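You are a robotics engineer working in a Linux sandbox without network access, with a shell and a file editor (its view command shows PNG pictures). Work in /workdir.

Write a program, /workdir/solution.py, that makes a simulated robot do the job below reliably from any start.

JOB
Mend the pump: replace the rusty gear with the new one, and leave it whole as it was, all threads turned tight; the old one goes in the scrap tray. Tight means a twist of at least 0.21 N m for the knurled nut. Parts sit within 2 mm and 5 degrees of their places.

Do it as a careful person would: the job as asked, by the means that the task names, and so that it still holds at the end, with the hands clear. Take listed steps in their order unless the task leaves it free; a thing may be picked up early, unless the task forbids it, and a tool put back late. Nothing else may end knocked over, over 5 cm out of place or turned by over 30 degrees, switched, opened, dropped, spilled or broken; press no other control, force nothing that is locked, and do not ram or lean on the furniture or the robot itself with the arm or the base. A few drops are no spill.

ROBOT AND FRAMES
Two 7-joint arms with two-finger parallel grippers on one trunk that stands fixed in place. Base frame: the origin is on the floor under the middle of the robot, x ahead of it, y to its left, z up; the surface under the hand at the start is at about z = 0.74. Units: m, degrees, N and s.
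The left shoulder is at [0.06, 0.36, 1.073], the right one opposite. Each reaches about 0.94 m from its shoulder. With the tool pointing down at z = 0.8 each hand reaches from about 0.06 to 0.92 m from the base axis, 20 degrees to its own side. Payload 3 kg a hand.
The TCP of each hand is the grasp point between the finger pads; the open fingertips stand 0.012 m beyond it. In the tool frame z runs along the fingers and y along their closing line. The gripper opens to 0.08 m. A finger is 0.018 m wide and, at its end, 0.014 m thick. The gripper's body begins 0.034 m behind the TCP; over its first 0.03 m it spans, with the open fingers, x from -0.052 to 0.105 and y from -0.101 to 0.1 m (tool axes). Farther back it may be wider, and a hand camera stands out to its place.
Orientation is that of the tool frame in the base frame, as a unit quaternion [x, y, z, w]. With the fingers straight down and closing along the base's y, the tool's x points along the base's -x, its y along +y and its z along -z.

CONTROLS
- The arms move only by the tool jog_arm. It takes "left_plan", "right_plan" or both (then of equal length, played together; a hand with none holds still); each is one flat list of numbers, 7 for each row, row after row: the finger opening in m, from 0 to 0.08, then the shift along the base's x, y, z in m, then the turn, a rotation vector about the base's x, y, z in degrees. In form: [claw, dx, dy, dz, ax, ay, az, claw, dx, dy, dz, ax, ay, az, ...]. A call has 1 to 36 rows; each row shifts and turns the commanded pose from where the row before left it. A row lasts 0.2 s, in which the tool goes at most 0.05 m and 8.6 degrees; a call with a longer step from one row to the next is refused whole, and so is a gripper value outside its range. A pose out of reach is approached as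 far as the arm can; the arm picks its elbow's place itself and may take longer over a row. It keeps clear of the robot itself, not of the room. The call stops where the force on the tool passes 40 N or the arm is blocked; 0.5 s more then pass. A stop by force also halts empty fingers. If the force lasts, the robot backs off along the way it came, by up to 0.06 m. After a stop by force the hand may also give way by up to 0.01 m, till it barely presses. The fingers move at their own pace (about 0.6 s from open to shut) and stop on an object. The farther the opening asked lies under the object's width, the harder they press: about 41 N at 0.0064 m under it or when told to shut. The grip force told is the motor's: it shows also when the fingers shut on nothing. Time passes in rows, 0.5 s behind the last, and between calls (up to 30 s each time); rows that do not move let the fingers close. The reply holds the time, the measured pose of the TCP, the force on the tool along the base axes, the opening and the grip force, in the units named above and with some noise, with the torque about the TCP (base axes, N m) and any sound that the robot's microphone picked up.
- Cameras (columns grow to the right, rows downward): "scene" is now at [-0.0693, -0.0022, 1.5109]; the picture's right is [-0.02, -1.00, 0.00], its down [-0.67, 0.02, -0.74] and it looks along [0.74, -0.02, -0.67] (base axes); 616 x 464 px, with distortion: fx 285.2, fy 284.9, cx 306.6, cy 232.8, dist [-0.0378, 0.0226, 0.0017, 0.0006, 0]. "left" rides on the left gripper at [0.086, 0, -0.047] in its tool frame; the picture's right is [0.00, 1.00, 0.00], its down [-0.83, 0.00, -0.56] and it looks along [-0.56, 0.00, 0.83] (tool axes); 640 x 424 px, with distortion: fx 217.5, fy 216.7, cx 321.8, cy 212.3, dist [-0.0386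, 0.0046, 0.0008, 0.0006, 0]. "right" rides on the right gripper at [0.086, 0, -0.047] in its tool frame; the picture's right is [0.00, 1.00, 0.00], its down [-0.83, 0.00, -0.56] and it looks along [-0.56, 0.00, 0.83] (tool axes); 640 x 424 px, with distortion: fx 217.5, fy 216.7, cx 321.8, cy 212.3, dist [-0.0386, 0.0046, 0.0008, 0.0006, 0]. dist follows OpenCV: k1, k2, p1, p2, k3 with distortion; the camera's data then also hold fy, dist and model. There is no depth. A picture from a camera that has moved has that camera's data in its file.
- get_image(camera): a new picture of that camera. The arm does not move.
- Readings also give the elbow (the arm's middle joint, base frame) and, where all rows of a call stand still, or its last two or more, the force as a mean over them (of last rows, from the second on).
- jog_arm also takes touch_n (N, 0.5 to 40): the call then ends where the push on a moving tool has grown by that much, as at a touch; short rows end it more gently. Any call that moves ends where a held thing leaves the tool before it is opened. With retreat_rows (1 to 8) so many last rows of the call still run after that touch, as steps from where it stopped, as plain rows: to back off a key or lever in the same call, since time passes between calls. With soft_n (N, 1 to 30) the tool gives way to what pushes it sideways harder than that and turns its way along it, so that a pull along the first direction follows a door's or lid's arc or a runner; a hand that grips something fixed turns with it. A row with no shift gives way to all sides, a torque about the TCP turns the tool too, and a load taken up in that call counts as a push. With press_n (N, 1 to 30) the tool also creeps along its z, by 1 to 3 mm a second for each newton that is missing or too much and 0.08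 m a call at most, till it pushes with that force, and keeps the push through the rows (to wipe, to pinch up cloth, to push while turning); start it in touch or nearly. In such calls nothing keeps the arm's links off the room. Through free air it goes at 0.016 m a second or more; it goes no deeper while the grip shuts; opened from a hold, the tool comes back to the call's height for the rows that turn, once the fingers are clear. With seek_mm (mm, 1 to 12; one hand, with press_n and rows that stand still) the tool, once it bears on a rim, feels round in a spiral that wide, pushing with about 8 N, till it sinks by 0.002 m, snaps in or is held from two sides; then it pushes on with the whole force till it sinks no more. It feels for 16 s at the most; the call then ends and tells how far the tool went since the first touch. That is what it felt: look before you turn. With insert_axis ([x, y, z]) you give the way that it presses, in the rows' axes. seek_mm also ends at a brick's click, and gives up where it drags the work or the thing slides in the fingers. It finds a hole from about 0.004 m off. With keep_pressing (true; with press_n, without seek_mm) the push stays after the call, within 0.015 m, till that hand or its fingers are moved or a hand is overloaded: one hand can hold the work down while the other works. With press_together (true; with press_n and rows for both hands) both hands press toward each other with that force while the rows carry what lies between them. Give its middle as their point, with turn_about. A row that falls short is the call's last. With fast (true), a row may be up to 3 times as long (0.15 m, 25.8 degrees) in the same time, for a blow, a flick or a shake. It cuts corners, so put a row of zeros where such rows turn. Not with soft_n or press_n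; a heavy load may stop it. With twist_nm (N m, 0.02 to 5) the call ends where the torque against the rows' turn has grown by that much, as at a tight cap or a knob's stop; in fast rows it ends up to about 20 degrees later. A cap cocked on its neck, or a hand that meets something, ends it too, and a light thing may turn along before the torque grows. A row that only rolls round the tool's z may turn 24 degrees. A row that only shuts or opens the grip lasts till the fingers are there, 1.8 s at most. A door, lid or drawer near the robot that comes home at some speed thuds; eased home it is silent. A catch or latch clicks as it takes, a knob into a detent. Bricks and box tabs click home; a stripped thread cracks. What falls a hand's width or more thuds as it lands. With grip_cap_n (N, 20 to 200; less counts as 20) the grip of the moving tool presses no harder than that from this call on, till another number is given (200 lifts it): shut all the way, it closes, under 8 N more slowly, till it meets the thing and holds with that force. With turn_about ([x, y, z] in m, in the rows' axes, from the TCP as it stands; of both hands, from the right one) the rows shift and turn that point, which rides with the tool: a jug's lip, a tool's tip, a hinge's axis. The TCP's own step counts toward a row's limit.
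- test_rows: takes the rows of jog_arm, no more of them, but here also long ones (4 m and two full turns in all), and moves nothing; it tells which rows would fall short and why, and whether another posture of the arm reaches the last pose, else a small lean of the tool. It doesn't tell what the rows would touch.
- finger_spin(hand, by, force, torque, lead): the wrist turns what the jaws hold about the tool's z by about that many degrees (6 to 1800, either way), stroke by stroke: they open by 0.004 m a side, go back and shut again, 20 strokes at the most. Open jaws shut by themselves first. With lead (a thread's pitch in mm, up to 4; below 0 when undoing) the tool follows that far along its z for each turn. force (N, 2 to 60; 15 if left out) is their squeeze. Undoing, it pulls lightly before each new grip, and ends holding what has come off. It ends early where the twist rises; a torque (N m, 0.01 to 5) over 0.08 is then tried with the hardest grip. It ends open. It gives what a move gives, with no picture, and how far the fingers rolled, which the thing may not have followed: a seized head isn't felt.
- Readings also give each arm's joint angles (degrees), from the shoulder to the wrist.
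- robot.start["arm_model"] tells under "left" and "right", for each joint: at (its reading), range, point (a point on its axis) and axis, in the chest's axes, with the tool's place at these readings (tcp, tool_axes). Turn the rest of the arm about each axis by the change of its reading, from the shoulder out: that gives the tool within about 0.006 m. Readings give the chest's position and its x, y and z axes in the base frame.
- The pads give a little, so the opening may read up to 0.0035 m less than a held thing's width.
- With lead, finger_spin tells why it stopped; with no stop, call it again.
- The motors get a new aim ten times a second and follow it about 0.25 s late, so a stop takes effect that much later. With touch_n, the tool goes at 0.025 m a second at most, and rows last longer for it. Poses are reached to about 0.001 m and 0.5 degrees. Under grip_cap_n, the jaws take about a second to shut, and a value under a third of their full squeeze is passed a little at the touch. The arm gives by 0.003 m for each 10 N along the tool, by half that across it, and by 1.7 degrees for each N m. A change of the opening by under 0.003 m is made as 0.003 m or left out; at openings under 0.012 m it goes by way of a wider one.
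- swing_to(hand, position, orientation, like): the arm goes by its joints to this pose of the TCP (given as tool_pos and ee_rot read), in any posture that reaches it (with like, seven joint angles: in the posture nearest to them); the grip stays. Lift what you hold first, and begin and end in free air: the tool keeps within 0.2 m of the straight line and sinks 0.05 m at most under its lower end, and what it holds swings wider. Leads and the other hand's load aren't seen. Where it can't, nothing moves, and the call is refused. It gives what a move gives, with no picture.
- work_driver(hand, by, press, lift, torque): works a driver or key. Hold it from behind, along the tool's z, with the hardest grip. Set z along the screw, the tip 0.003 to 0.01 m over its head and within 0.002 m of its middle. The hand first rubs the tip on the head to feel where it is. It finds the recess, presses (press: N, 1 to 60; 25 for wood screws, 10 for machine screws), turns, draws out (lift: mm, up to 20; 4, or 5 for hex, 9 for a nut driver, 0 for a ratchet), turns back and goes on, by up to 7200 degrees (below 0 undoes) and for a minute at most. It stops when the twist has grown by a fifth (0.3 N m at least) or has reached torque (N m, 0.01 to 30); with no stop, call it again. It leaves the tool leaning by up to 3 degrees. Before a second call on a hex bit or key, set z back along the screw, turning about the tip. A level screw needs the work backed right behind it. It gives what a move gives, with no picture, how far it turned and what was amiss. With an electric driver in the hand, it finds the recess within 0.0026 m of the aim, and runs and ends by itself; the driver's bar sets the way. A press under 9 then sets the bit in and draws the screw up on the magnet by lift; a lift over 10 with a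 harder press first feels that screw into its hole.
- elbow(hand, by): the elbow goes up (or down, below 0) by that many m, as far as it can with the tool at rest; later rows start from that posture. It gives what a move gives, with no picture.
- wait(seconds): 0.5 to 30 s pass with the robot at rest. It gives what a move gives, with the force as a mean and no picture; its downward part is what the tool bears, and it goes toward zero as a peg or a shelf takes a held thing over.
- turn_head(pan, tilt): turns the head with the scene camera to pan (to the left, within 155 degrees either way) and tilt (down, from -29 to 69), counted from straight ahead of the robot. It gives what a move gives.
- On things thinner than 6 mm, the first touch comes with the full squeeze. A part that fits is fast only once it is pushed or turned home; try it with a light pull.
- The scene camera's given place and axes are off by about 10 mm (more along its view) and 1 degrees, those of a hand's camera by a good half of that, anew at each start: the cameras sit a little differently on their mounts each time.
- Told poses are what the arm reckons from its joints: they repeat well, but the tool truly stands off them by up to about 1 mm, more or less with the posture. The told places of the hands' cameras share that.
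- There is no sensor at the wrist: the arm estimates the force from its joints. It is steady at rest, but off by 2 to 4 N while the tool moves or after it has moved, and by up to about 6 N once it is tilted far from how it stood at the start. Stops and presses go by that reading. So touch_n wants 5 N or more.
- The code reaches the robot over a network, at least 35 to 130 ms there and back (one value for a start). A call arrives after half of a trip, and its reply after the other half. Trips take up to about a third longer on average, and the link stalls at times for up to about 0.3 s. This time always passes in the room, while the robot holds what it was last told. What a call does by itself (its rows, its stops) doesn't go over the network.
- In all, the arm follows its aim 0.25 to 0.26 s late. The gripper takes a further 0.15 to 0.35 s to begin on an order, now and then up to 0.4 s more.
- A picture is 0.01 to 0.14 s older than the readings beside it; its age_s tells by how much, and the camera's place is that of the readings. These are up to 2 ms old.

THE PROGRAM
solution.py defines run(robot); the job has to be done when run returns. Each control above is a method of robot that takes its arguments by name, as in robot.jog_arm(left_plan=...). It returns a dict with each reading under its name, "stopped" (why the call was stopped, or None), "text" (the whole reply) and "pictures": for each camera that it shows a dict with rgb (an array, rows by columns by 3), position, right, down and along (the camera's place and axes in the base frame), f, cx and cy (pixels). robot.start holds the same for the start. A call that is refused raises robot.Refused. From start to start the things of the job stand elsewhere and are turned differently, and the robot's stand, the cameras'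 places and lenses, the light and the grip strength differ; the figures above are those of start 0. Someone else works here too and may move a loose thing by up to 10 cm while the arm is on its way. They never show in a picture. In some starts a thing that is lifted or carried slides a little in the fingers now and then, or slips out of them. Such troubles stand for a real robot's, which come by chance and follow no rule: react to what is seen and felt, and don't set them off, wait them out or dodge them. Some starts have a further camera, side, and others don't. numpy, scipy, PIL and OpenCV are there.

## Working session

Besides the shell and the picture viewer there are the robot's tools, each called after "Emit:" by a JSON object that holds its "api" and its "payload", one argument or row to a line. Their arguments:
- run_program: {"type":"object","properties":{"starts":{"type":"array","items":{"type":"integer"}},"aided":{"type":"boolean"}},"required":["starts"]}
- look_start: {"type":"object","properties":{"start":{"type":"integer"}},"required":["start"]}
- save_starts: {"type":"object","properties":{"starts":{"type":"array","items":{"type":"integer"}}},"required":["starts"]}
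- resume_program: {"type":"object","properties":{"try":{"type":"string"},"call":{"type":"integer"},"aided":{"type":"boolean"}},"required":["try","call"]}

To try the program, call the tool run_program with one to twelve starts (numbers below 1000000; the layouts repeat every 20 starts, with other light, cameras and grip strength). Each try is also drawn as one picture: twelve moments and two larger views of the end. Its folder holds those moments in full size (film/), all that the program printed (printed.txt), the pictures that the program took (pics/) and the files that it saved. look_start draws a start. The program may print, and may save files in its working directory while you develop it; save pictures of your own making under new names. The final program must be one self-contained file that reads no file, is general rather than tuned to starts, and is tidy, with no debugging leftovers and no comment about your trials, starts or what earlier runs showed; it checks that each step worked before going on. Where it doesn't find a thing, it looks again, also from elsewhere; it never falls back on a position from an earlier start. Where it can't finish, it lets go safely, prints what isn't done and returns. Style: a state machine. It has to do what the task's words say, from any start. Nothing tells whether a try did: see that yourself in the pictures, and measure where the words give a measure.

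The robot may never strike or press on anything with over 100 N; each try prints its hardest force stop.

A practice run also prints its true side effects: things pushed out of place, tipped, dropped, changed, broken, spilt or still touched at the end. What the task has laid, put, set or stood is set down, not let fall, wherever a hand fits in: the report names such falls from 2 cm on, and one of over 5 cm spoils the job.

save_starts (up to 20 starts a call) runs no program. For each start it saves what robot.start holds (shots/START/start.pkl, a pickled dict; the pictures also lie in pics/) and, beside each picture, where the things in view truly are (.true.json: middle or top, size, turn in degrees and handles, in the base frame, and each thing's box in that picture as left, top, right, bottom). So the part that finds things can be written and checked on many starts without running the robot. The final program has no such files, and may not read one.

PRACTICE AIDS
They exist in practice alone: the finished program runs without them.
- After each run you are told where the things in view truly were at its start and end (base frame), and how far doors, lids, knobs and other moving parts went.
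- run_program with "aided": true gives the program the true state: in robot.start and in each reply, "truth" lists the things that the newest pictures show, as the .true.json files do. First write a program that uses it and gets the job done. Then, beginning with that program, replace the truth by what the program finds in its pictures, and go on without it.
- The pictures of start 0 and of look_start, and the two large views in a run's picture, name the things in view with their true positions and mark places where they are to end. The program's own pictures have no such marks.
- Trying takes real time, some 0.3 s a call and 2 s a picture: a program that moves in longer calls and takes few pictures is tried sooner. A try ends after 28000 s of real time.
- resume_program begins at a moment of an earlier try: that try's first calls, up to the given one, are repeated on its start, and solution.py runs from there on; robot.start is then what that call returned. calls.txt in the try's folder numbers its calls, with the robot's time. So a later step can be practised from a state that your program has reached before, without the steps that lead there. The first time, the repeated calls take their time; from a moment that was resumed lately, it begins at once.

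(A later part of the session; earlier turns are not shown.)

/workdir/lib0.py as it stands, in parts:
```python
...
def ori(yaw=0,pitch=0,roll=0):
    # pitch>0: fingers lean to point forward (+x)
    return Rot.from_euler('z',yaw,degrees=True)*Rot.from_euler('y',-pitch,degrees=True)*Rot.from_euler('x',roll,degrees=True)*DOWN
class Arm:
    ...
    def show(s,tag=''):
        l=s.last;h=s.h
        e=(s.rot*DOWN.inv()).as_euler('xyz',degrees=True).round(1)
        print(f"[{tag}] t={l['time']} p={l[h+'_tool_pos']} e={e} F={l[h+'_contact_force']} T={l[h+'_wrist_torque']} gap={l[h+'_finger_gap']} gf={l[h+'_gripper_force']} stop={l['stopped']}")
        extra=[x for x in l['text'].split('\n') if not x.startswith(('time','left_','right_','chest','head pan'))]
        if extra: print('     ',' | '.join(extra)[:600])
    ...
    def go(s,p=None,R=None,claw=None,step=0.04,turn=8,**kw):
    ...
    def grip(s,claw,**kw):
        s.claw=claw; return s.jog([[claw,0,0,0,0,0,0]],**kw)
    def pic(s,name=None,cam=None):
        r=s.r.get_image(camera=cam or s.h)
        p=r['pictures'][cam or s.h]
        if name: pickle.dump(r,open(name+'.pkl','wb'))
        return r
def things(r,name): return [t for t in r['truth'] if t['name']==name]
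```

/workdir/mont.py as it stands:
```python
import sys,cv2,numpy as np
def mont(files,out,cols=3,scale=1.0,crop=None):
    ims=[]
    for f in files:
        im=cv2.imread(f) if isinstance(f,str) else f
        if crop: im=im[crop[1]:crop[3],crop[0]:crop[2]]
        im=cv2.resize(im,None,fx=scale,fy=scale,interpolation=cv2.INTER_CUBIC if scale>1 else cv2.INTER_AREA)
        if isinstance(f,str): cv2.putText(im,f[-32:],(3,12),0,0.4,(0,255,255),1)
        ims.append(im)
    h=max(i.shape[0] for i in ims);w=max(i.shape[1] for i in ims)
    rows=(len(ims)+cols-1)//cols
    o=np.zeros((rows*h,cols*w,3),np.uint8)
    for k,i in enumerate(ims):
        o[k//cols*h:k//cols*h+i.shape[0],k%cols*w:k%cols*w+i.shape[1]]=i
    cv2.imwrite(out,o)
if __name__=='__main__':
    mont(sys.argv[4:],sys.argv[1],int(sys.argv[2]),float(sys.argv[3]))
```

Emit:
{"api": "run_program", "payload": {
  "starts": [2],
  "aided": true
}}

```text
start 2: the program ran to its end; ended at 205 s after 20 calls; force stops 0; side effects: gp nut1 is still touched; picture: runs/003_start2/film.png
truly, at the start (base frame, m): drive gear middle [0.63, -0.081, 0.798], turned -90.0 degrees; new gear middle [0.57, -0.302, 0.767], turned 82.0 degrees; wear plate middle [0.63, -0.1, 0.798], turned -90.0 degrees; pump cover middle [0.63, -0.1, 0.813], turned -90.0 degrees; knurled nut middle [0.63, -0.042, 0.832], turned -90.0 degrees; knurled nut middle [0.63, -0.158, 0.832], turned -90.0 degrees; scrap top [0.68, 0.2, 0.744], turned -90.0 degrees; scrap tray middle [0.68, 0.2, 0.755], turned -90.0 degrees; gear block middle [0.69, -0.34, 0.752], turned -90.0 degrees; gear pump leaflet middle [0.914, -0.156, 0.873], turned -102.0 degrees
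truly, at the end (base frame, m): drive gear middle [0.63, -0.081, 0.798], turned -90.0 degrees; new gear middle [0.57, -0.302, 0.767], turned 82.0 degrees; wear plate middle [0.63, -0.1, 0.798], turned -90.0 degrees; pump cover middle [0.63, -0.1, 0.813], turned -90.0 degrees; knurled nut middle [0.63, -0.042, 0.832], turned -90.0 degrees; knurled nut middle [0.629, -0.159, 0.845], turned 148.0 degrees; scrap top [0.68, 0.2, 0.744], turned -90.0 degrees; scrap tray middle [0.68, 0.2, 0.755], turned -90.0 degrees; gear block middle [0.69, -0.34, 0.752], turned -90.0 degrees; gear pump leaflet middle [0.914, -0.156, 0.873], turned -102.0 degrees
 T=[0.12, -0.05, -0.01] gap=0.0451 gf=0.1 stop=None
      right joints allow a turn about the tool's z of: [130.0, -260.0]
[look] t=7.7 p=[0.6295, 0.0615, 0.8605] e=[  0.  -40.  -90.1] F=[-0.1, 2.2, -1.6] T=[-0.29, 0.1, 0.02] gap=0.08 gf=0.3 stop=None
      left joints allow a turn about the tool's z of: [170.0, -240.0]
[grip] t=9.4 p=[0.6296, -0.1576, 0.8444] e=[ 0.1 -0.1  0.1] F=[2.3, 0.8, -0.5] T=[0.08, -0.01, 0.02] gap=0.0274 gf=26.5 stop=None
      right joints allow a turn about the tool's z of: [130.0, -260.0]
[spin] t=61.4 p=[0.6296, -0.1574, 0.8465] e=[ 1.000e-01  2.000e-01 -1.799e+02] F=[1.8, -1.3, 0.9] T=[0.21, 0.13, -0.08] gap=0.0426 gf=0.0 stop=None
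      fingers rolled: -720.0 | strokes: 5
[{'name': 'knurled nut', 'centre': [0.63, -0.042, 0.832], 'size': [0.028, 0.028, 0.032], 'yaw': -90.0, 'tilt': 0, 'foot_top_z': [0.816, 0.848]}, {'name': 'knurled nut', 'centre': [0.63, -0.158, 0.835], 'size': [0.028, 0.028, 0.032], 'yaw': -90.0, 'tilt': 0, 'foot_top_z': [0.819, 0.851]}]
[spin] t=124.0 p=[0.6298, -0.1573, 0.8488] e=[   0.     0.9 -179.9] F=[1.0, 0.7, 0.8] T=[-0.14, 0.1, -0.01] gap=0.0426 gf=0.1 stop=None
      fingers rolled: -720.0 | strokes: 5
[{'name': 'knurled nut', 'centre': [0.63, -0.042, 0.832], 'size': [0.028, 0.028, 0.032], 'yaw': -90.0, 'tilt': 0, 'foot_top_z': [0.816, 0.848]}, {'name': 'knurled nut', 'centre': [0.63, -0.158, 0.837], 'size': [0.028, 0.028, 0.032], 'yaw': -91.0, 'tilt': 0, 'foot_top_z': [0.821, 0.853]}]
[spin] t=185.9 p=[0.6292, -0.1574, 0.852] e=[  -0.8    1.3 -179.2] F=[0.2, -1.0, 0.1] T=[0.18, -0.12, 0.11] gap=0.0426 gf=0.1 stop=None
      fingers rolled: -720.0 | strokes: 5
[{'name': 'knurled nut', 'centre': [0.63, -0.042, 0.832], 'size': [0.028, 0.028, 0.032], 'yaw': -90.0, 'tilt': 0, 'foot_top_z': [0.816, 0.848]}, {'name': 'knurled nut', 'centre': [0.63, -0.158, 0.84], 'size': [0.028, 0.028, 0.032], 'yaw': -91.0, 'tilt': 0, 'foot_top_z': [0.824, 0.856]}]
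[spin] t=204.8 p=[0.6288, -0.1582, 0.8573] e=[   0.5    1.6 -119.4] F=[1.7, -0.8, -2.7] T=[0.16, 0.02, 0.0] gap=0.0276 gf=17.3 stop=it has come off its thread and is still held
      fingers rolled: -240.0 | strokes: 2 | stopped: it has come off its thread and is still held
[{'name': 'knurled nut', 'centre': [0.63, -0.042, 0.832], 'size': [0.028, 0.028, 0.032], 'yaw': -90.0, 'tilt': 0, 'foot_top_z': [0.816, 0.848]}, {'name': 'knurled nut', 'centre': [0.629, -0.159, 0.845], 'size': [0.028, 0.028, 0.032], 'yaw': 148.0, 'tilt': 4, 'foot_top_z': [0.828, 0.862]}]
```

```bash
cd /workdir; ls runs/003_start2/pics/*.png; python3 - <<'E'
import cv2,glob
from mont import mont
p='runs/003_start2/pics/'
fs=sorted(glob.glob(p+'0*png'))[3:]
print(fs)
ims=[cv2.rotate(cv2.imread(f),cv2.ROTATE_180) for f in (fs[0],fs[1],fs[2],fs[4],fs[-2],fs[-1])]
mont(ims,'v/b.png',2,1.3)
E
```

```text
runs/003_start2/pics/000_left.png
runs/003_start2/pics/000_right.png
runs/003_start2/pics/000_scene.png
runs/003_start2/pics/003_right.png
runs/003_start2/pics/007_left.png
runs/003_start2/pics/009_right.png
runs/003_start2/pics/012_right.png
runs/003_start2/pics/013_left.png
runs/003_start2/pics/016_right.png
runs/003_start2/pics/017_left.png
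runs/003_start2/pics/020_right.png
runs/003_start2/pics/021_left.png
runs/003_start2/pics/024_right.png
runs/003_start2/pics/025_left.png
['runs/003_start2/pics/003_right.png', 'runs/003_start2/pics/007_left.png', 'runs/003_start2/pics/009_right.png', 'runs/003_start2/pics/012_right.png', 'runs/003_start2/pics/013_left.png', 'runs/003_start2/pics/016_right.png', 'runs/003_start2/pics/017_left.png', 'runs/003_start2/pics/020_right.png', 'runs/003_start2/pics/021_left.png', 'runs/003_start2/pics/024_right.png', 'runs/003_start2/pics/025_left.png']
```

View /workdir/v/b.png

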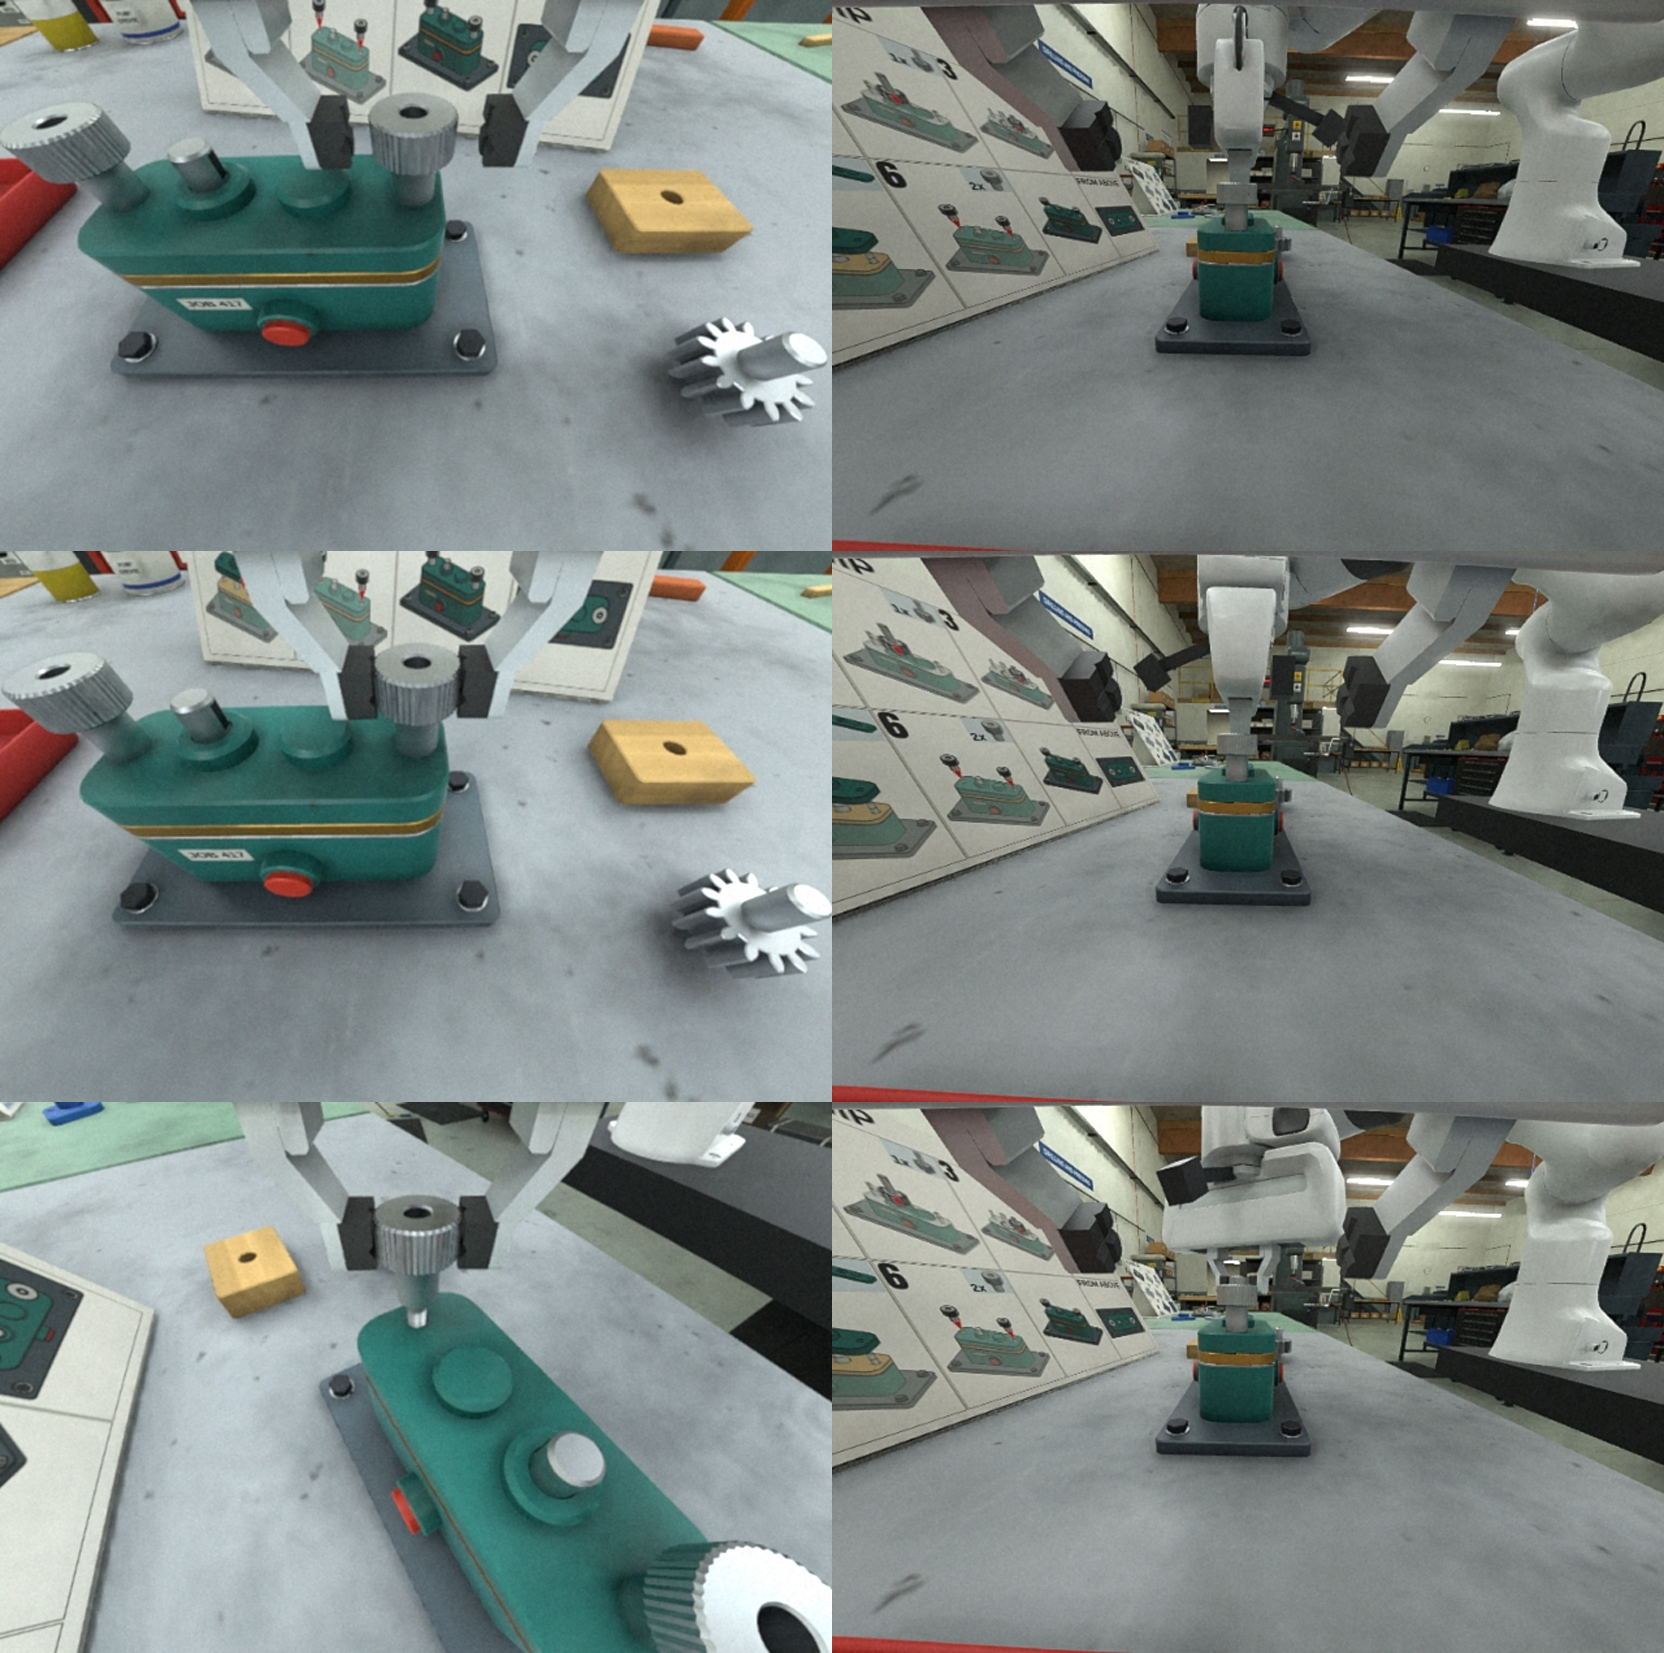

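```bash
cd /workdir; cat runs/003_start2/calls.txt | tail -3; cat > t1.py <<'E'
def run(robot):
    a=Arm(robot,'right'); b=Arm(robot,'left')
    c=np.array([0.63,-0.1,0.813])
    a.claw=0.0
    b.go([0.55,0.25,1.0],ori(-90,20)); b.go([0.5,0.35,1.05],ori(0,0))
    a.go(a.pos+[0,0,0.04]); a.show('up')
    a.go([0.50,-0.22,0.89],ori(0,0)); a.show('over'); r=a.pic(); print(things(r,'knurled nut'))
    a.go([0.50,-0.22,0.78]); a.go([0.50,-0.22,0.76],step=0.003,touch_n=5); a.show('down')
    a.grip(0.045); a.go(a.pos+[0,0,0.12]); r=a.pic(); print(things(r,'knurled nut'))
    n=c+[0,0.058,0]
    a.go([n[0],n[1],0.90],ori(0,0),claw=0.040); a.show('above')
    a.go([n[0],n[1],0.845],ori(0,0),step=0.02); a.show('at')
    for i in range(4):
        a.last=robot.finger_spin(hand='right',by=-1800,force=20,torque=1.0,lead=-1.25); a.show('spin')
        if a.last['right_gripper_force']>3: break
    a.claw=0
    a.go(a.pos+[0,0,0.04]); a.show('up')
    a.go([0.50,0.02,0.89],ori(0,0)); a.show('over'); r=a.pic(); print(things(r,'knurled nut'))
    a.go([0.50,0.02,0.78]); a.go([0.50,0.02,0.76],step=0.003,touch_n=5); a.show('down')
    a.grip(0.045); a.go(a.pos+[0,0,0.12]); r=a.pic(); print(things(r,'knurled nut'))
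    a.go([c[0],c[1],0.90],ori(0,0),claw=0.08); a.pic()
    a.go([c[0],c[1],0.90],ori(-90,0),claw=0.08); a.pic()
    a.go([c[0],c[1],0.8155],step=0.02); a.show('cover'); a.pic()
    a.grip(0.0,grip_cap_n=50); a.show('grip'); a.pic()
    a.go(a.pos+[0,0,0.05],step=0.005); a.show('lift'); r=a.pic(); print(things(r,'pump cover'),things(r,'wear plate'))
E
cat lib0.py t1.py > solution.py
```

```text
18 204.8 s finger_spin
19 204.8 s get_image
20 204.9 s get_image
```

Emit:
{"api": "resume_program", "payload": {
  "try": "runs/003_start2",
  "call": 20,
  "aided": true
}}

```text
start 2: the program ran to its end; ended at 242 s after 31 calls; force stops 1, the hardest at 48 N; side effects: gp cover is still touched; picture: runs/004_start2/film.png
truly, at the start (base frame, m): drive gear middle [0.63, -0.081, 0.798], turned -90.0 degrees; new gear middle [0.57, -0.302, 0.767], turned 82.0 degrees; wear plate middle [0.63, -0.1, 0.798], turned -90.0 degrees; pump cover middle [0.63, -0.1, 0.813], turned -90.0 degrees; knurled nut middle [0.63, -0.042, 0.832], turned -90.0 degrees; knurled nut middle [0.63, -0.158, 0.832], turned -90.0 degrees; scrap top [0.68, 0.2, 0.744], turned -90.0 degrees; scrap tray middle [0.68, 0.2, 0.755], turned -90.0 degrees; gear block middle [0.69, -0.34, 0.752], turned -90.0 degrees; gear pump leaflet middle [0.914, -0.156, 0.873], turned -102.0 degrees
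truly, at the end (base frame, m): drive gear middle [0.63, -0.081, 0.799], turned -90.0 degrees; new gear middle [0.57, -0.302, 0.767], turned 82.0 degrees; wear plate middle [0.63, -0.1, 0.798], turned -90.0 degrees; pump cover middle [0.63, -0.1, 0.813], turned -90.0 degrees; knurled nut middle [0.63, -0.042, 0.832], turned -90.0 degrees; knurled nut middle [0.501, -0.22, 0.756], turned -179.0 degrees; scrap top [0.68, 0.2, 0.744], turned -90.0 degrees; gear block middle [0.69, -0.34, 0.752], turned -90.0 degrees; gear pump leaflet middle [0.914, -0.156, 0.873], turned -102.0 degrees; scrap tray middle [0.68, 0.2, 0.755], turned -90.0 degrees
T=[0.1, 0.19, -0.02] gap=0.0 gf=19.8 stop=None
      right joints allow a turn about the tool's z of: [330.0, 0.0]
[over] t=226.3 p=[0.5081, -0.2074, 0.9272] e=[  0.6   0.7 -81.9] F=[1.1, -1.2, -2.1] T=[0.11, -0.11, 0.06] gap=0.0 gf=20.0 stop=None
      right hand out of reach, approached as far as the arm can: row 1 (row 1: joint 2, 7 at its end (1 is at the shoulder); short by 0.017 m and 6.0 degrees) | right joints allow a turn about the tool's z of: [320.0, 0.0]
[{'name': 'knurled nut', 'centre': [0.63, -0.042, 0.832], 'size': [0.028, 0.028, 0.032], 'yaw': -90.0, 'tilt': 0, 'foot_top_z': [0.816, 0.848]}, {'name': 'knurled nut', 'centre': [0.501, -0.22, 0.756], 'size': [0.028, 0.028, 0.032], 'yaw': -179.0, 'tilt': 0, 'foot_top_z': [0.74, 0.772]}]
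[down] t=230.4 p=[0.4992, 0.0199, 0.7606] e=[  0.6   0.7 -82. ] F=[1.1, -0.5, 1.2] T=[0.02, -0.01, 0.12] gap=0.0 gf=19.7 stop=None
      right joints allow a turn about the tool's z of: [310.0, -10.0]
[{'name': 'knurled nut', 'centre': [0.63, -0.042, 0.832], 'size': [0.028, 0.028, 0.032], 'yaw': -90.0, 'tilt': 0, 'foot_top_z': [0.816, 0.848]}, {'name': 'knurled nut', 'centre': [0.501, -0.22, 0.756], 'size': [0.028, 0.028, 0.032], 'yaw': -179.0, 'tilt': 0, 'foot_top_z': [0.74, 0.772]}]
[cover] t=237.8 p=[0.6302, -0.0994, 0.8157] e=[ -0.1  -0.1 -89.7] F=[-0.3, -1.1, 1.0] T=[0.04, -0.12, 0.0] gap=0.08 gf=0.0 stop=None
      right joints allow a turn about the tool's z of: [360.0, 0.0]
[grip] t=239.6 p=[0.6293, -0.0994, 0.8148] e=[ -0.2  -0.2 -89.6] F=[-3.5, -1.9, 2.0] T=[0.12, -0.14, 0.01] gap=0.0575 gf=39.6 stop=None
      right joints allow a turn about the tool's z of: [360.0, 0.0]
[lift] t=241.5 p=[0.6292, -0.1005, 0.8195] e=[ -0.2  -0.2 -89.6] F=[2.2, -0.7, -3.7] T=[0.25, -0.08, -0.06] gap=0.0575 gf=38.9 stop=stopped in row 6 (right hand): the force on the tool passed its limit at 48 N (the readings are from after the stop); the commanded pose is now the measured one
      right joints allow a turn about the tool's z of: [360.0, 0.0] | stops so far: 1, the hardest at 48 N | stopped in row 6 (right hand): the force on the tool passed its limit at 48 N (the readings are from after the stop); the commanded pose is now the measured one
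[{'name': 'pump cover', 'centre': [0.63, -0.1, 0.813], 'size': [0.14, 0.058, 0.022], 'yaw': -90.0, 'tilt': 0, 'foot_top_z': [0.802, 0.825]}] [{'name': 'wear plate', 'centre': [0.63, -0.1, 0.798], 'size': [0.14, 0.058, 0.008], 'yaw': -90.0, 'tilt': 0, 'foot_top_z': [0.794, 0.802]}]
```

```bash
cd /workdir; cut -c1-420 runs/004_start2/printed.txt | head -24; cat runs/004_start2/calls.txt | sed -n 20,40p
```

```text
[up] t=210.9 p=[0.6286, -0.1582, 0.8974] e=[   0.5    1.5 -119.4] F=[1.6, 1.5, -2.3] T=[-0.14, 0.09, -0.04] gap=0.0271 gf=30.3 stop=None
      right joints allow a turn about the tool's z of: [360.0, -20.0]
[over] t=213.1 p=[0.5925, -0.1749, 0.8957] e=[  0.8   0.9 -86.9] F=[2.5, 0.1, -2.2] T=[0.0, 0.14, 0.08] gap=0.0271 gf=29.6 stop=None
      right hand out of reach, approached as far as the arm can: row 5 (row 5: joint 2, 7 at its end (1 is at the shoulder); short by 0.008 m and 7.0 degrees) | right joints allow a turn about the tool's z of: [320.0, 0.0]
[{'name': 'knurled nut', 'centre': [0.63, -0.042, 0.832], 'size': [0.028, 0.028, 0.032], 'yaw': -90.0, 'tilt': 0, 'foot_top_z': [0.816, 0.848]}, {'name': 'knurled nut', 'centre': [0.593, -0.176, 0.884], 'size': [0.028, 0.028, 0.032], 'yaw': -179.0, 'tilt': 3, 'foot_top_z': [0.867, 0.901]}]
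[down] t=216.3 p=[0.5011, -0.2199, 0.7683] e=[  0.8   0.9 -86.9] F=[2.1, -1.5, 0.7] T=[0.11, 0.16, 0.14] gap=0.0271 gf=30.3 stop=stopped in row 6 (right hand): the force on the tool changed by as much as was asked; the commanded pose now lies on the row's line, as far along as the tool got
      right joints allow a turn about the tool's z of: [320.0, 0.0] | stopped in row 6 (right hand): the force on the tool changed by as much as was asked; the commanded pose now lies on the row's line, as far along as the tool got
[{'name': 'knurled nut', 'centre': [0.63, -0.042, 0.832], 'size': [0.028, 0.028, 0.032], 'yaw': -90.0, 'tilt': 0, 'foot_top_z': [0.816, 0.848]}, {'name': 'knurled nut', 'centre': [0.501, -0.22, 0.756], 'size': [0.028, 0.028, 0.032], 'yaw': -179.0, 'tilt': 0, 'foot_top_z': [0.74, 0.772]}]
[above] t=220.2 p=[0.5075, -0.2124, 0.8878] e=[  0.8   0.8 -83.3] F=[0.4, -0.6, -1.8] T=[0.03, -0.1, 0.07] gap=0.0403 gf=0.1 stop=None
      right hand out of reach, approached as far as the arm can: row 1 (row 1: joint 7 at its end (1 is at the shoulder); short by 0.01 m and 4.0 degrees) | right joints allow a turn about the tool's z of: [330.0, 0.0]
[at] t=221.0 p=[0.5081, -0.2122, 0.8877] e=[  0.8   0.8 -83.3] F=[-0.9, -0.8, -1.1] T=[0.01, -0.18, 0.01] gap=0.0403 gf=0.1 stop=None
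      right hand out of reach, approached as far as the arm can: row 1 (row 1: joint 7 at its end (1 is at the shoulder); short by 0.019 m and 8.0 degrees) | right joints allow a turn about the tool's z of: [330.0, 0.0]
[spin] t=224.5 p=[0.508, -0.2121, 0.8877] e=[  0.8   0.8 -83.3] F=[-0.9, -0.7, -1.3] T=[-0.01, -0.17, 0.01] gap=0.0 gf=19.7 stop=the jaws are shut, and hold nothing
      fingers rolled: 0.0 | strokes: 0 | stopped: the jaws are shut, and hold nothing
[up] t=225.5 p=[0.5079, -0.2125, 0.9277] e=[  0.8   1.  -83.3] F=[1.8, -1.3, -1.4] T=[0.1, 0.19, -0.02] gap=0.0 gf=19.8 stop=None
      right joints allow a turn about the tool's z of: [330.0, 0.0]
[over] t=226.3 p=[0.5081, -0.2074, 0.9272] e=[  0.6   0.7 -81.9] F=[1.1, -1.2, -2.1] T=[0.11, -0.11, 0.06] gap=0.0 gf=20.0 stop=None
      right hand out of reach, approached as far as the arm can: row 1 (row 1: joint 2, 7 at its end (1 is at the shoulder); short by 0.017 m and 6.0 degrees) | right joints allow a turn about the tool's z of: [320.0, 0.0]
[{'name': 'knurled nut', 'centre': [0.63, -0.042, 0.832], 'size': [0.028, 0.028, 0.032], 'yaw': -90.0, 'tilt': 0, 'foot_top_z': [0.816, 0.848]}, {'name': 'knurled nut', 'centre': [0.501, -0.22, 0.756], 'size': [0.028, 0.028, 0.032], 'yaw': -179.0, 'tilt': 0, 'foot_top_z': [0.74, 0.772]}]
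[down] t=230.4 p=[0.4992, 0.0199, 0.7606] e=[  0.6   0.7 -82. ] F=[1.1, -0.5, 1.2] T=[0.02, -0.01, 0.12] gap=0.0 gf=19.7 stop=None
      right joints allow a turn about the tool's z of: [310.0, -10.0]
[{'name': 'knurled nut', 'centre': [0.63, -0.042, 0.832], 'size': [0.028, 0.028, 0.032], 'yaw': -90.0, 'tilt': 0, 'foot_top_z': [0.816, 0.848]}, {'name': 'knurled nut', 'centre': [0.501, -0.22, 0.756], 'size': [0.028, 0.028, 0.032], 'yaw': -179.0, 'tilt': 0, 'foot_top_z': [0.74, 0.772]}]
[cover] t=237.8 p=[0.6302, -0.0994, 0.8157] e=[ -0.1  -0.1 -89.7] F=[-0.3, -1.1, 1.0] T=[0.04, -0.12, 0.0] gap=0.08 gf=0.0 stop=None
      right joints allow a turn about the tool's z of: [360.0, 0.0]
20 204.9 s get_image
21 207.0 s jog_arm
22 209.9 s jog_arm
23 210.9 s jog_arm
24 213.1 s jog_arm
25 213.2 s get_image
26 214.6 s jog_arm
27 216.3 s jog_arm
28 217.6 s jog_arm
29 218.7 s jog_arm
30 218.8 s get_image
31 220.2 s jog_arm
32 221.0 s jog_arm
33 224.5 s finger_spin
34 225.5 s jog_arm
35 226.3 s jog_arm
36 226.4 s get_image
37 228.4 s jog_arm
38 230.4 s jog_arm
39 231.9 s jog_arm
40 233.1 s jog_arm
```

```bash
cd /workdir; cat > lib0.py <<'E'
import numpy as np, math, pickle
from scipy.spatial.transform import Rotation as Rot
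DOWN = Rot.from_quat([0,1,0,0])
def rz(a): return Rot.from_euler('z',a,degrees=True)
def ori(yaw=0,pitch=0,roll=0):
    return rz(yaw)*Rot.from_euler('y',-pitch,degrees=True)*Rot.from_euler('x',roll,degrees=True)*DOWN
def split(R):
    # R = lean * rz(yaw) * DOWN
    z=R.apply([0,0,1]); ax=np.cross([0,0,-1],z); s=np.linalg.norm(ax)
    lean=ax/s*math.atan2(s,-z[2]) if s>1e-9 else np.zeros(3)
    return (Rot.from_rotvec(-lean)*R*DOWN.inv()).as_rotvec(degrees=True)[2],lean
class Arm:
    def __init__(s,robot,hand):
        s.r=robot; s.h=hand; s.last=robot.start; s.claw=0.08
        s.sync()
        s.claw=min(0.08,s.last[hand+'_finger_gap']+0.0001) if s.last[hand+'_gripper_force']<3 else 0.0
    def sync(s):
        s.p=np.array(s.last[s.h+'_tool_pos']); s.R=Rot.from_quat(s.last[s.h+'_ee_rot'])
    @property
    def pos(s): return np.array(s.last[s.h+'_tool_pos'])
    @property
    def rot(s): return Rot.from_quat(s.last[s.h+'_ee_rot'])
    @property
    def F(s): return np.array(s.last[s.h+'_contact_force'])
    @property
    def gap(s): return s.last[s.h+'_finger_gap']
    @property
    def yaw(s):
        q=s.last[s.h+'_joint angles']; est=(q[0]+q[2]-q[6])*(1 if s.h=='right' else -1)
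        y,_=split(s.rot); return y+360*round((est-y)/360)
    def show(s,tag=''):
        l=s.last;h=s.h
        print(f"[{tag}] t={l['time']} p={l[h+'_tool_pos']} yaw={s.yaw:.1f} lean={np.degrees(split(s.rot)[1][:2]).round(1)} F={l[h+'_contact_force']} T={l[h+'_wrist_torque']} gap={l[h+'_finger_gap']} gf={l[h+'_gripper_force']}")
        extra=[x for x in l['text'].split('\n') if not x.startswith(('time','left_','right_','chest','head pan','right joints','left joints'))]
        if extra: print('     ',' | '.join(extra)[:260])
    def jog(s,rows,**kw):
        s.last=s.r.jog_arm(**{s.h+'_plan':[float(x) for r in rows for x in r]},**kw); return s.last
    def go(s,p=None,yaw=None,pitch=0,roll=0,claw=None,step=0.04,turn=8,**kw):
        s.sync()
        p=s.p if p is None else np.array(p,float)
        y0=s.yaw; l0=split(s.R)[1]
        if yaw is None: y1,l1=y0,l0
        else:
            y1,l1=split(ori(yaw,pitch,roll)); y1+=360*round((yaw-y1)/360)
        if claw is not None: s.claw=claw
        d=p-s.p
        n=max(1,math.ceil(np.linalg.norm(d)/step),math.ceil(math.hypot(y1-y0,np.degrees(np.linalg.norm(l1-l0)))/turn))
        Rs=[Rot.from_rotvec(l0+(l1-l0)*k/n)*rz(y0+(y1-y0)*k/n)*DOWN for k in range(n+1)]
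        rows=[[s.claw,*(d/n),*(Rs[k+1]*Rs[k].inv()).as_rotvec(degrees=True)] for k in range(n)]
        while rows:
            s.jog(rows[:36],**kw); rows=rows[36:]
            if s.last['stopped']: break
        return s.last
    def grip(s,claw,**kw):
        s.claw=claw; return s.jog([[claw,0,0,0,0,0,0]],**kw)
    def pic(s,name=None,cam=None):
        r=s.r.get_image(camera=cam or s.h)
        if name: pickle.dump((s.last,r),open(name+'.pkl','wb'))
        return r
def things(r,name): return [t for t in r['truth'] if t['name']==name]
def tell(r,*names):
    for t in r['truth']:
        if any(n in t['name'] for n in names): print('    *',t['name'],t.get('centre'),t['yaw'],t.get('tilt'),t.get('foot_top_z'),t['size'])
E
cat > t1.py <<'E'
def run(robot):
    a=Arm(robot,'right'); b=Arm(robot,'left')
    c=np.array([0.63,-0.1,0.813])
    n=c+[0,0.058,0]
    a.go([n[0],n[1],0.90],0,claw=0.040); a.show('above')
    a.go([n[0],n[1],0.845],0,step=0.02); a.show('at')
    for i in range(4):
        a.last=robot.finger_spin(hand='right',by=-1800,force=20,torque=1.0,lead=-1.25); a.show('spin')
        if a.last['right_gripper_force']>3: break
    a.claw=0
    a.go(a.pos+[0,0,0.04]); a.show('up')
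    a.go([0.50,0.02,0.89],0); a.show('over'); tell(a.pic(),'nut')
    a.go([0.50,0.02,0.78]); a.go([0.50,0.02,0.76],step=0.003,touch_n=5); a.show('down')
    a.grip(0.045); a.go(a.pos+[0,0,0.12]); tell(a.pic(),'nut')
    a.go([c[0],c[1],0.90],0,claw=0.08); a.pic()
    a.go([c[0],c[1],0.90],90,claw=0.08); a.pic()
    a.go([c[0],c[1],0.8155],step=0.02); a.show('cover'); a.pic()
    a.grip(0.0,grip_cap_n=50); a.show('grip'); a.pic()
    a.go(a.pos+[0,0,0.05],step=0.005); a.show('lift'); tell(a.pic(),'cover','plate','gear')
    if a.last['stopped']: return
    a.go([0.50,-0.1,0.87]); 
    b.go([0.50,0.15,0.80],-90,45); b.pic(); b.go([0.5,0.35,1.05],0)
    a.go([0.50,-0.1,0.765]);a.go([0.50,-0.1,0.745],step=0.003,touch_n=5); a.show('down')
    a.grip(0.08); a.go(a.pos+[0,0,0.13]); tell(a.pic(),'cover')
    a.go([c[0],c[1],0.88],90); a.pic()
    a.go([c[0],c[1],0.805],step=0.02); a.show('plate'); a.pic()
    a.grip(0.0,grip_cap_n=50); a.show('grip'); a.pic()
    a.go(a.pos+[0,0,0.06],step=0.005); a.show('lift'); tell(a.pic(),'cover','plate','gear')
    if a.last['stopped']: return
    a.go([0.40,-0.1,0.87]); a.go([0.40,-0.1,0.765]);a.go([0.40,-0.1,0.745],step=0.003,touch_n=5); a.show('down')
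    a.grip(0.08); a.go(a.pos+[0,0,0.13]); tell(a.pic(),'plate')
    a.go([c[0],c[1],0.88],0); tell(a.pic(),'gear')
    a.go([c[0]+0.06,c[1],0.87],0); a.pic()
    a.go([c[0]+0.06,c[1]-0.019,0.86],0,-25); a.pic()
E
cat lib0.py t1.py > solution.py
```

```text
(no output)
```

Emit:
{"api": "resume_program", "payload": {
  "try": "runs/004_start2",
  "call": 30,
  "aided": true
}}

```text
start 2: the program ran to its end; ended at 463 s after 52 calls; force stops 0; side effects: none; picture: runs/005_start2/film.png
truly, at the start (base frame, m): drive gear middle [0.63, -0.081, 0.798], turned -90.0 degrees; new gear middle [0.57, -0.302, 0.767], turned 82.0 degrees; wear plate middle [0.63, -0.1, 0.798], turned -90.0 degrees; pump cover middle [0.63, -0.1, 0.813], turned -90.0 degrees; knurled nut middle [0.63, -0.042, 0.832], turned -90.0 degrees; knurled nut middle [0.63, -0.158, 0.832], turned -90.0 degrees; scrap top [0.68, 0.2, 0.744], turned -90.0 degrees; scrap tray middle [0.68, 0.2, 0.755], turned -90.0 degrees; gear block middle [0.69, -0.34, 0.752], turned -90.0 degrees; gear pump leaflet middle [0.914, -0.156, 0.873], turned -102.0 degrees
truly, at the end (base frame, m): drive gear middle [0.63, -0.081, 0.799], turned -91.0 degrees; new gear middle [0.57, -0.302, 0.767], turned 82.0 degrees; wear plate middle [0.401, -0.099, 0.744], turned -90.0 degrees; pump cover middle [0.501, -0.1, 0.751], turned -90.0 degrees; knurled nut middle [0.5, 0.02, 0.756], turned 86.0 degrees; knurled nut middle [0.501, -0.22, 0.756], turned -179.0 degrees; rusty gear middle [0.63, -0.12, 0.787], turned -89.0 degrees; scrap top [0.68, 0.2, 0.744], turned -90.0 degrees; gear pump leaflet middle [0.914, -0.156, 0.873], turned -102.0 degrees; gear block middle [0.69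, -0.34, 0.752], turned -90.0 degrees; scrap tray middle [0.68, 0.2, 0.755], turned -90.0 degrees
[0.045, 0.045, 0.055]
    * wear plate [0.63, -0.1, 0.798] -90.0 0 [0.794, 0.802] [0.14, 0.058, 0.008]
    * pump cover [0.63, -0.1, 0.863] -90.0 0 [0.852, 0.874] [0.14, 0.058, 0.022]
    * gear block [0.69, -0.34, 0.752] -90.0 0 [0.74, 0.764] [0.082, 0.064, 0.024]
    * gear pump leaflet [0.914, -0.156, 0.873] -102.0 0 [0.74, 1.005] [0.42, 0.193, 0.265]
[down] t=438.7 p=[0.5005, -0.0993, 0.7532] yaw=89.7 lean=[ 0.1 -0.1] F=[1.5, -0.3, -2.0] T=[-0.1, -0.03, 0.06] gap=0.0575 gf=38.4
      stopped in row 6 (right hand): the force on the tool changed by as much as was asked; the commanded pose now lies on the row's line, as far along as the tool got
    * pump cover [0.501, -0.1, 0.751] -90.0 0 [0.74, 0.762] [0.14, 0.058, 0.022]
[plate] t=444.4 p=[0.6305, -0.0993, 0.805] yaw=89.8 lean=[0. 0.] F=[-0.8, -0.2, 2.0] T=[-0.04, -0.18, 0.13] gap=0.08 gf=0.0
[grip] t=446.2 p=[0.6299, -0.1001, 0.8046] yaw=89.8 lean=[0.  0.2] F=[-0.5, -0.4, 2.0] T=[-0.13, -0.5, 0.02] gap=0.0575 gf=39.0
[lift] t=449.5 p=[0.6306, -0.1005, 0.8648] yaw=90.0 lean=[0.  0.2] F=[0.2, -0.6, -6.3] T=[0.05, -0.04, 0.08] gap=0.0575 gf=39.2
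    * drive gear [0.63, -0.081, 0.799] -91.0 0 [0.759, 0.838] [0.045, 0.045, 0.079]
    * new gear [0.57, -0.302, 0.767] 82.0 0 [0.74, 0.795] [0.045, 0.045, 0.055]
    * wear plate [0.631, -0.101, 0.859] -90.0 0 [0.854, 0.863] [0.14, 0.058, 0.008]
    * pump cover [0.501, -0.1, 0.751] -90.0 0 [0.74, 0.762] [0.14, 0.058, 0.022]
    * rusty gear [0.63, -0.12, 0.787] -89.0 0 [0.759, 0.814] [0.045, 0.045, 0.055]
    * gear block [0.69, -0.34, 0.752] -90.0 0 [0.74, 0.764] [0.082, 0.064, 0.024]
    * gear pump leaflet [0.914, -0.156, 0.873] -102.0 0 [0.74, 1.005] [0.42, 0.193, 0.265]
[down] t=454.4 p=[0.401, -0.0995, 0.7526] yaw=90.0 lean=[0.  0.2] F=[1.3, -0.5, -4.6] T=[-0.07, -0.01, 0.01] gap=0.0575 gf=38.7
      stopped in row 6 (right hand): the force on the tool changed by as much as was asked; the commanded pose now lies on the row's line, as far along as the tool got
    * wear plate [0.401, -0.099, 0.744] -90.0 0 [0.74, 0.748] [0.14, 0.058, 0.008]
    * drive gear [0.63, -0.081, 0.799] -91.0 0 [0.759, 0.838] [0.045, 0.045, 0.079]
    * new gear [0.57, -0.302, 0.767] 82.0 0 [0.74, 0.795] [0.045, 0.045, 0.055]
    * rusty gear [0.63, -0.12, 0.787] -89.0 0 [0.759, 0.814] [0.045, 0.045, 0.055]
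    * gear block [0.69, -0.34, 0.752] -90.0 0 [0.74, 0.764] [0.082, 0.064, 0.024]
    * gear pump leaflet [0.914, -0.156, 0.873] -102.0 0 [0.74, 1.005] [0.42, 0.193, 0.265]
```

```bash
cd /workdir; cat runs/005*/printed.txt; ls runs/005*/pics/*.png
```

```text
[above] t=226.4 p=[0.6304, -0.0418, 0.8986] yaw=0.0 lean=[0.1 0.5] F=[-0.3, -1.8, -2.2] T=[0.17, -0.31, 0.03] gap=0.0403 gf=0.0
[at] t=227.6 p=[0.6298, -0.042, 0.8499] yaw=0.1 lean=[-0.3 -0.5] F=[0.2, -1.5, 12.7] T=[-0.49, 0.25, 0.06] gap=0.0405 gf=0.9
[spin] t=295.2 p=[0.6293, -0.0411, 0.8526] yaw=250.0 lean=[ 0.6 -0.1] F=[0.2, -0.9, 0.0] T=[0.17, -0.09, 0.04] gap=0.0423 gf=0.0
      fingers rolled: -970.0 | strokes: 6
[spin] t=370.7 p=[0.6295, -0.0417, 0.8558] yaw=250.5 lean=[0.7 0.2] F=[0.0, -1.1, -1.1] T=[0.15, -0.26, -0.01] gap=0.0423 gf=0.1
      fingers rolled: -900.0 | strokes: 6
[spin] t=402.6 p=[0.6298, -0.0413, 0.8621] yaw=250.4 lean=[0.4 0.2] F=[1.7, -0.2, -1.5] T=[0.0, 0.1, 0.07] gap=0.0274 gf=17.7
      fingers rolled: -360.0 | strokes: 3 | stopped: it has come off its thread and is still held
[up] t=403.6 p=[0.6302, -0.0418, 0.902] yaw=250.4 lean=[0.3 0.2] F=[1.9, -1.3, -2.3] T=[0.17, 0.04, 0.12] gap=0.0271 gf=30.6
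[over] t=410.7 p=[0.499, 0.0194, 0.89] yaw=0.7 lean=[-0.   0.1] F=[2.1, -0.3, -1.8] T=[0.06, 0.13, 0.1] gap=0.0271 gf=30.7
    * knurled nut [0.5, 0.019, 0.872] 86.0 0 [0.856, 0.888] [0.028, 0.028, 0.032]
    * knurled nut [0.501, -0.22, 0.756] -179.0 0 [0.74, 0.772] [0.028, 0.028, 0.032]
[down] t=413.5 p=[0.4998, 0.0206, 0.7736] yaw=0.6 lean=[-0.   0.1] F=[0.6, -0.7, 1.2] T=[0.07, -0.06, 0.08] gap=0.0271 gf=30.7
      stopped in row 4 (right hand): the force on the tool changed by as much as was asked; the commanded pose now lies on the row's line, as far along as the tool got
    * knurled nut [0.5, 0.02, 0.756] 86.0 0 [0.74, 0.772] [0.028, 0.028, 0.032]
    * knurled nut [0.501, -0.22, 0.756] -179.0 0 [0.74, 0.772] [0.028, 0.028, 0.032]
[cover] t=422.4 p=[0.6298, -0.0996, 0.816] yaw=89.7 lean=[-0.  -0.2] F=[1.2, 0.1, 0.7] T=[0.02, 0.03, 0.03] gap=0.08 gf=0.2
[grip] t=424.4 p=[0.6297, -0.1, 0.8158] yaw=89.6 lean=[-0.  -0.2] F=[1.2, 0.0, 0.5] T=[-0.04, 0.12, 0.0] gap=0.0575 gf=39.3
[lift] t=427.3 p=[0.63, -0.1, 0.8653] yaw=89.7 lean=[-0.  -0.2] F=[1.0, -1.2, -4.2] T=[0.09, -0.05, -0.1] gap=0.0575 gf=39.1
    * drive gear [0.63, -0.081, 0.799] -92.0 0 [0.759, 0.838] [0.045, 0.045, 0.079]
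    * new gear [0.57, -0.302, 0.767] 82.0 0 [0.74, 0.795] [0.045, 0.045, 0.055]
    * wear plate [0.63, -0.1, 0.798] -90.0 0 [0.794, 0.802] [0.14, 0.058, 0.008]
    * pump cover [0.63, -0.1, 0.863] -90.0 0 [0.852, 0.874] [0.14, 0.058, 0.022]
    * gear block [0.69, -0.34, 0.752] -90.0 0 [0.74, 0.764] [0.082, 0.064, 0.024]
    * gear pump leaflet [0.914, -0.156, 0.873] -102.0 0 [0.74, 1.005] [0.42, 0.193, 0.265]
[down] t=438.7 p=[0.5005, -0.0993, 0.7532] yaw=89.7 lean=[ 0.1 -0.1] F=[1.5, -0.3, -2.0] T=[-0.1, -0.03, 0.06] gap=0.0575 gf=38.4
      stopped in row 6 (right hand): the force on the tool changed by as much as was asked; the commanded pose now lies on the row's line, as far along as the tool got
    * pump cover [0.501, -0.1, 0.751] -90.0 0 [0.74, 0.762] [0.14, 0.058, 0.022]
[plate] t=444.4 p=[0.6305, -0.0993, 0.805] yaw=89.8 lean=[0. 0.] F=[-0.8, -0.2, 2.0] T=[-0.04, -0.18, 0.13] gap=0.08 gf=0.0
[grip] t=446.2 p=[0.6299, -0.1001, 0.8046] yaw=89.8 lean=[0.  0.2] F=[-0.5, -0.4, 2.0] T=[-0.13, -0.5, 0.02] gap=0.0575 gf=39.0
[lift] t=449.5 p=[0.6306, -0.1005, 0.8648] yaw=90.0 lean=[0.  0.2] F=[0.2, -0.6, -6.3] T=[0.05, -0.04, 0.08] gap=0.0575 gf=39.2
    * drive gear [0.63, -0.081, 0.799] -91.0 0 [0.759, 0.838] [0.045, 0.045, 0.079]
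    * new gear [0.57, -0.302, 0.767] 82.0 0 [0.74, 0.795] [0.045, 0.045, 0.055]
    * wear plate [0.631, -0.101, 0.859] -90.0 0 [0.854, 0.863] [0.14, 0.058, 0.008]
    * pump cover [0.501, -0.1, 0.751] -90.0 0 [0.74, 0.762] [0.14, 0.058, 0.022]
    * rusty gear [0.63, -0.12, 0.787] -89.0 0 [0.759, 0.814] [0.045, 0.045, 0.055]
    * gear block [0.69, -0.34, 0.752] -90.0 0 [0.74, 0.764] [0.082, 0.064, 0.024]
    * gear pump leaflet [0.914, -0.156, 0.873] -102.0 0 [0.74, 1.005] [0.42, 0.193, 0.265]
[down] t=454.4 p=[0.401, -0.0995, 0.7526] yaw=90.0 lean=[0.  0.2] F=[1.3, -0.5, -4.6] T=[-0.07, -0.01, 0.01] gap=0.0575 gf=38.7
      stopped in row 6 (right hand): the force on the tool changed by as much as was asked; the commanded pose now lies on the row's line, as far along as the tool got
    * wear plate [0.401, -0.099, 0.744] -90.0 0 [0.74, 0.748] [0.14, 0.058, 0.008]
    * drive gear [0.63, -0.081, 0.799] -91.0 0 [0.759, 0.838] [0.045, 0.045, 0.079]
    * new gear [0.57, -0.302, 0.767] 82.0 0 [0.74, 0.795] [0.045, 0.045, 0.055]
    * rusty gear [0.63, -0.12, 0.787] -89.0 0 [0.759, 0.814] [0.045, 0.045, 0.055]
    * gear block [0.69, -0.34, 0.752] -90.0 0 [0.74, 0.764] [0.082, 0.064, 0.024]
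    * gear pump leaflet [0.914, -0.156, 0.873] -102.0 0 [0.74, 1.005] [0.42, 0.193, 0.265]
runs/005_start2/pics/039_right.png
runs/005_start2/pics/050_right.png
runs/005_start2/pics/055_right.png
runs/005_start2/pics/057_right.png
runs/005_start2/pics/059_right.png
runs/005_start2/pics/061_right.png
runs/005_start2/pics/064_right.png
runs/005_start2/pics/066_right.png
runs/005_start2/pics/069_left.png
runs/005_start2/pics/075_right.png
runs/005_start2/pics/077_right.png
runs/005_start2/pics/079_right.png
runs/005_start2/pics/081_right.png
runs/005_start2/pics/084_right.png
runs/005_start2/pics/090_right.png
runs/005_start2/pics/092_right.png
runs/005_start2/pics/094_right.png
runs/005_start2/pics/096_right.png
```

```bash
cd /workdir; cat > mv.py <<'E'
import sys,cv2,glob
from mont import mont
# usage: mv.py run cols scale n1 n2 ...
run=sorted(glob.glob(f'runs/{sys.argv[1]}*'))[0]
ims=[]
for n in sys.argv[4:]:
    f=glob.glob(f'{run}/pics/{int(n):03d}_*.png')[0]
    im=cv2.imread(f)
    if 'scene' not in f: im=cv2.rotate(im,cv2.ROTATE_180)
    cv2.putText(im,n,(3,14),0,0.5,(0,255,255),1); ims.append(im)
mont(ims,'v/a.png',int(sys.argv[2]),float(sys.argv[3]))
E
python3 mv.py 005 3 1 55 57 59 64 66 69 75 77 81 84 90 92; cp v/a.png v/b.png; python3 mv.py 005 2 1.5 94 96
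```

```text
(no output)
```

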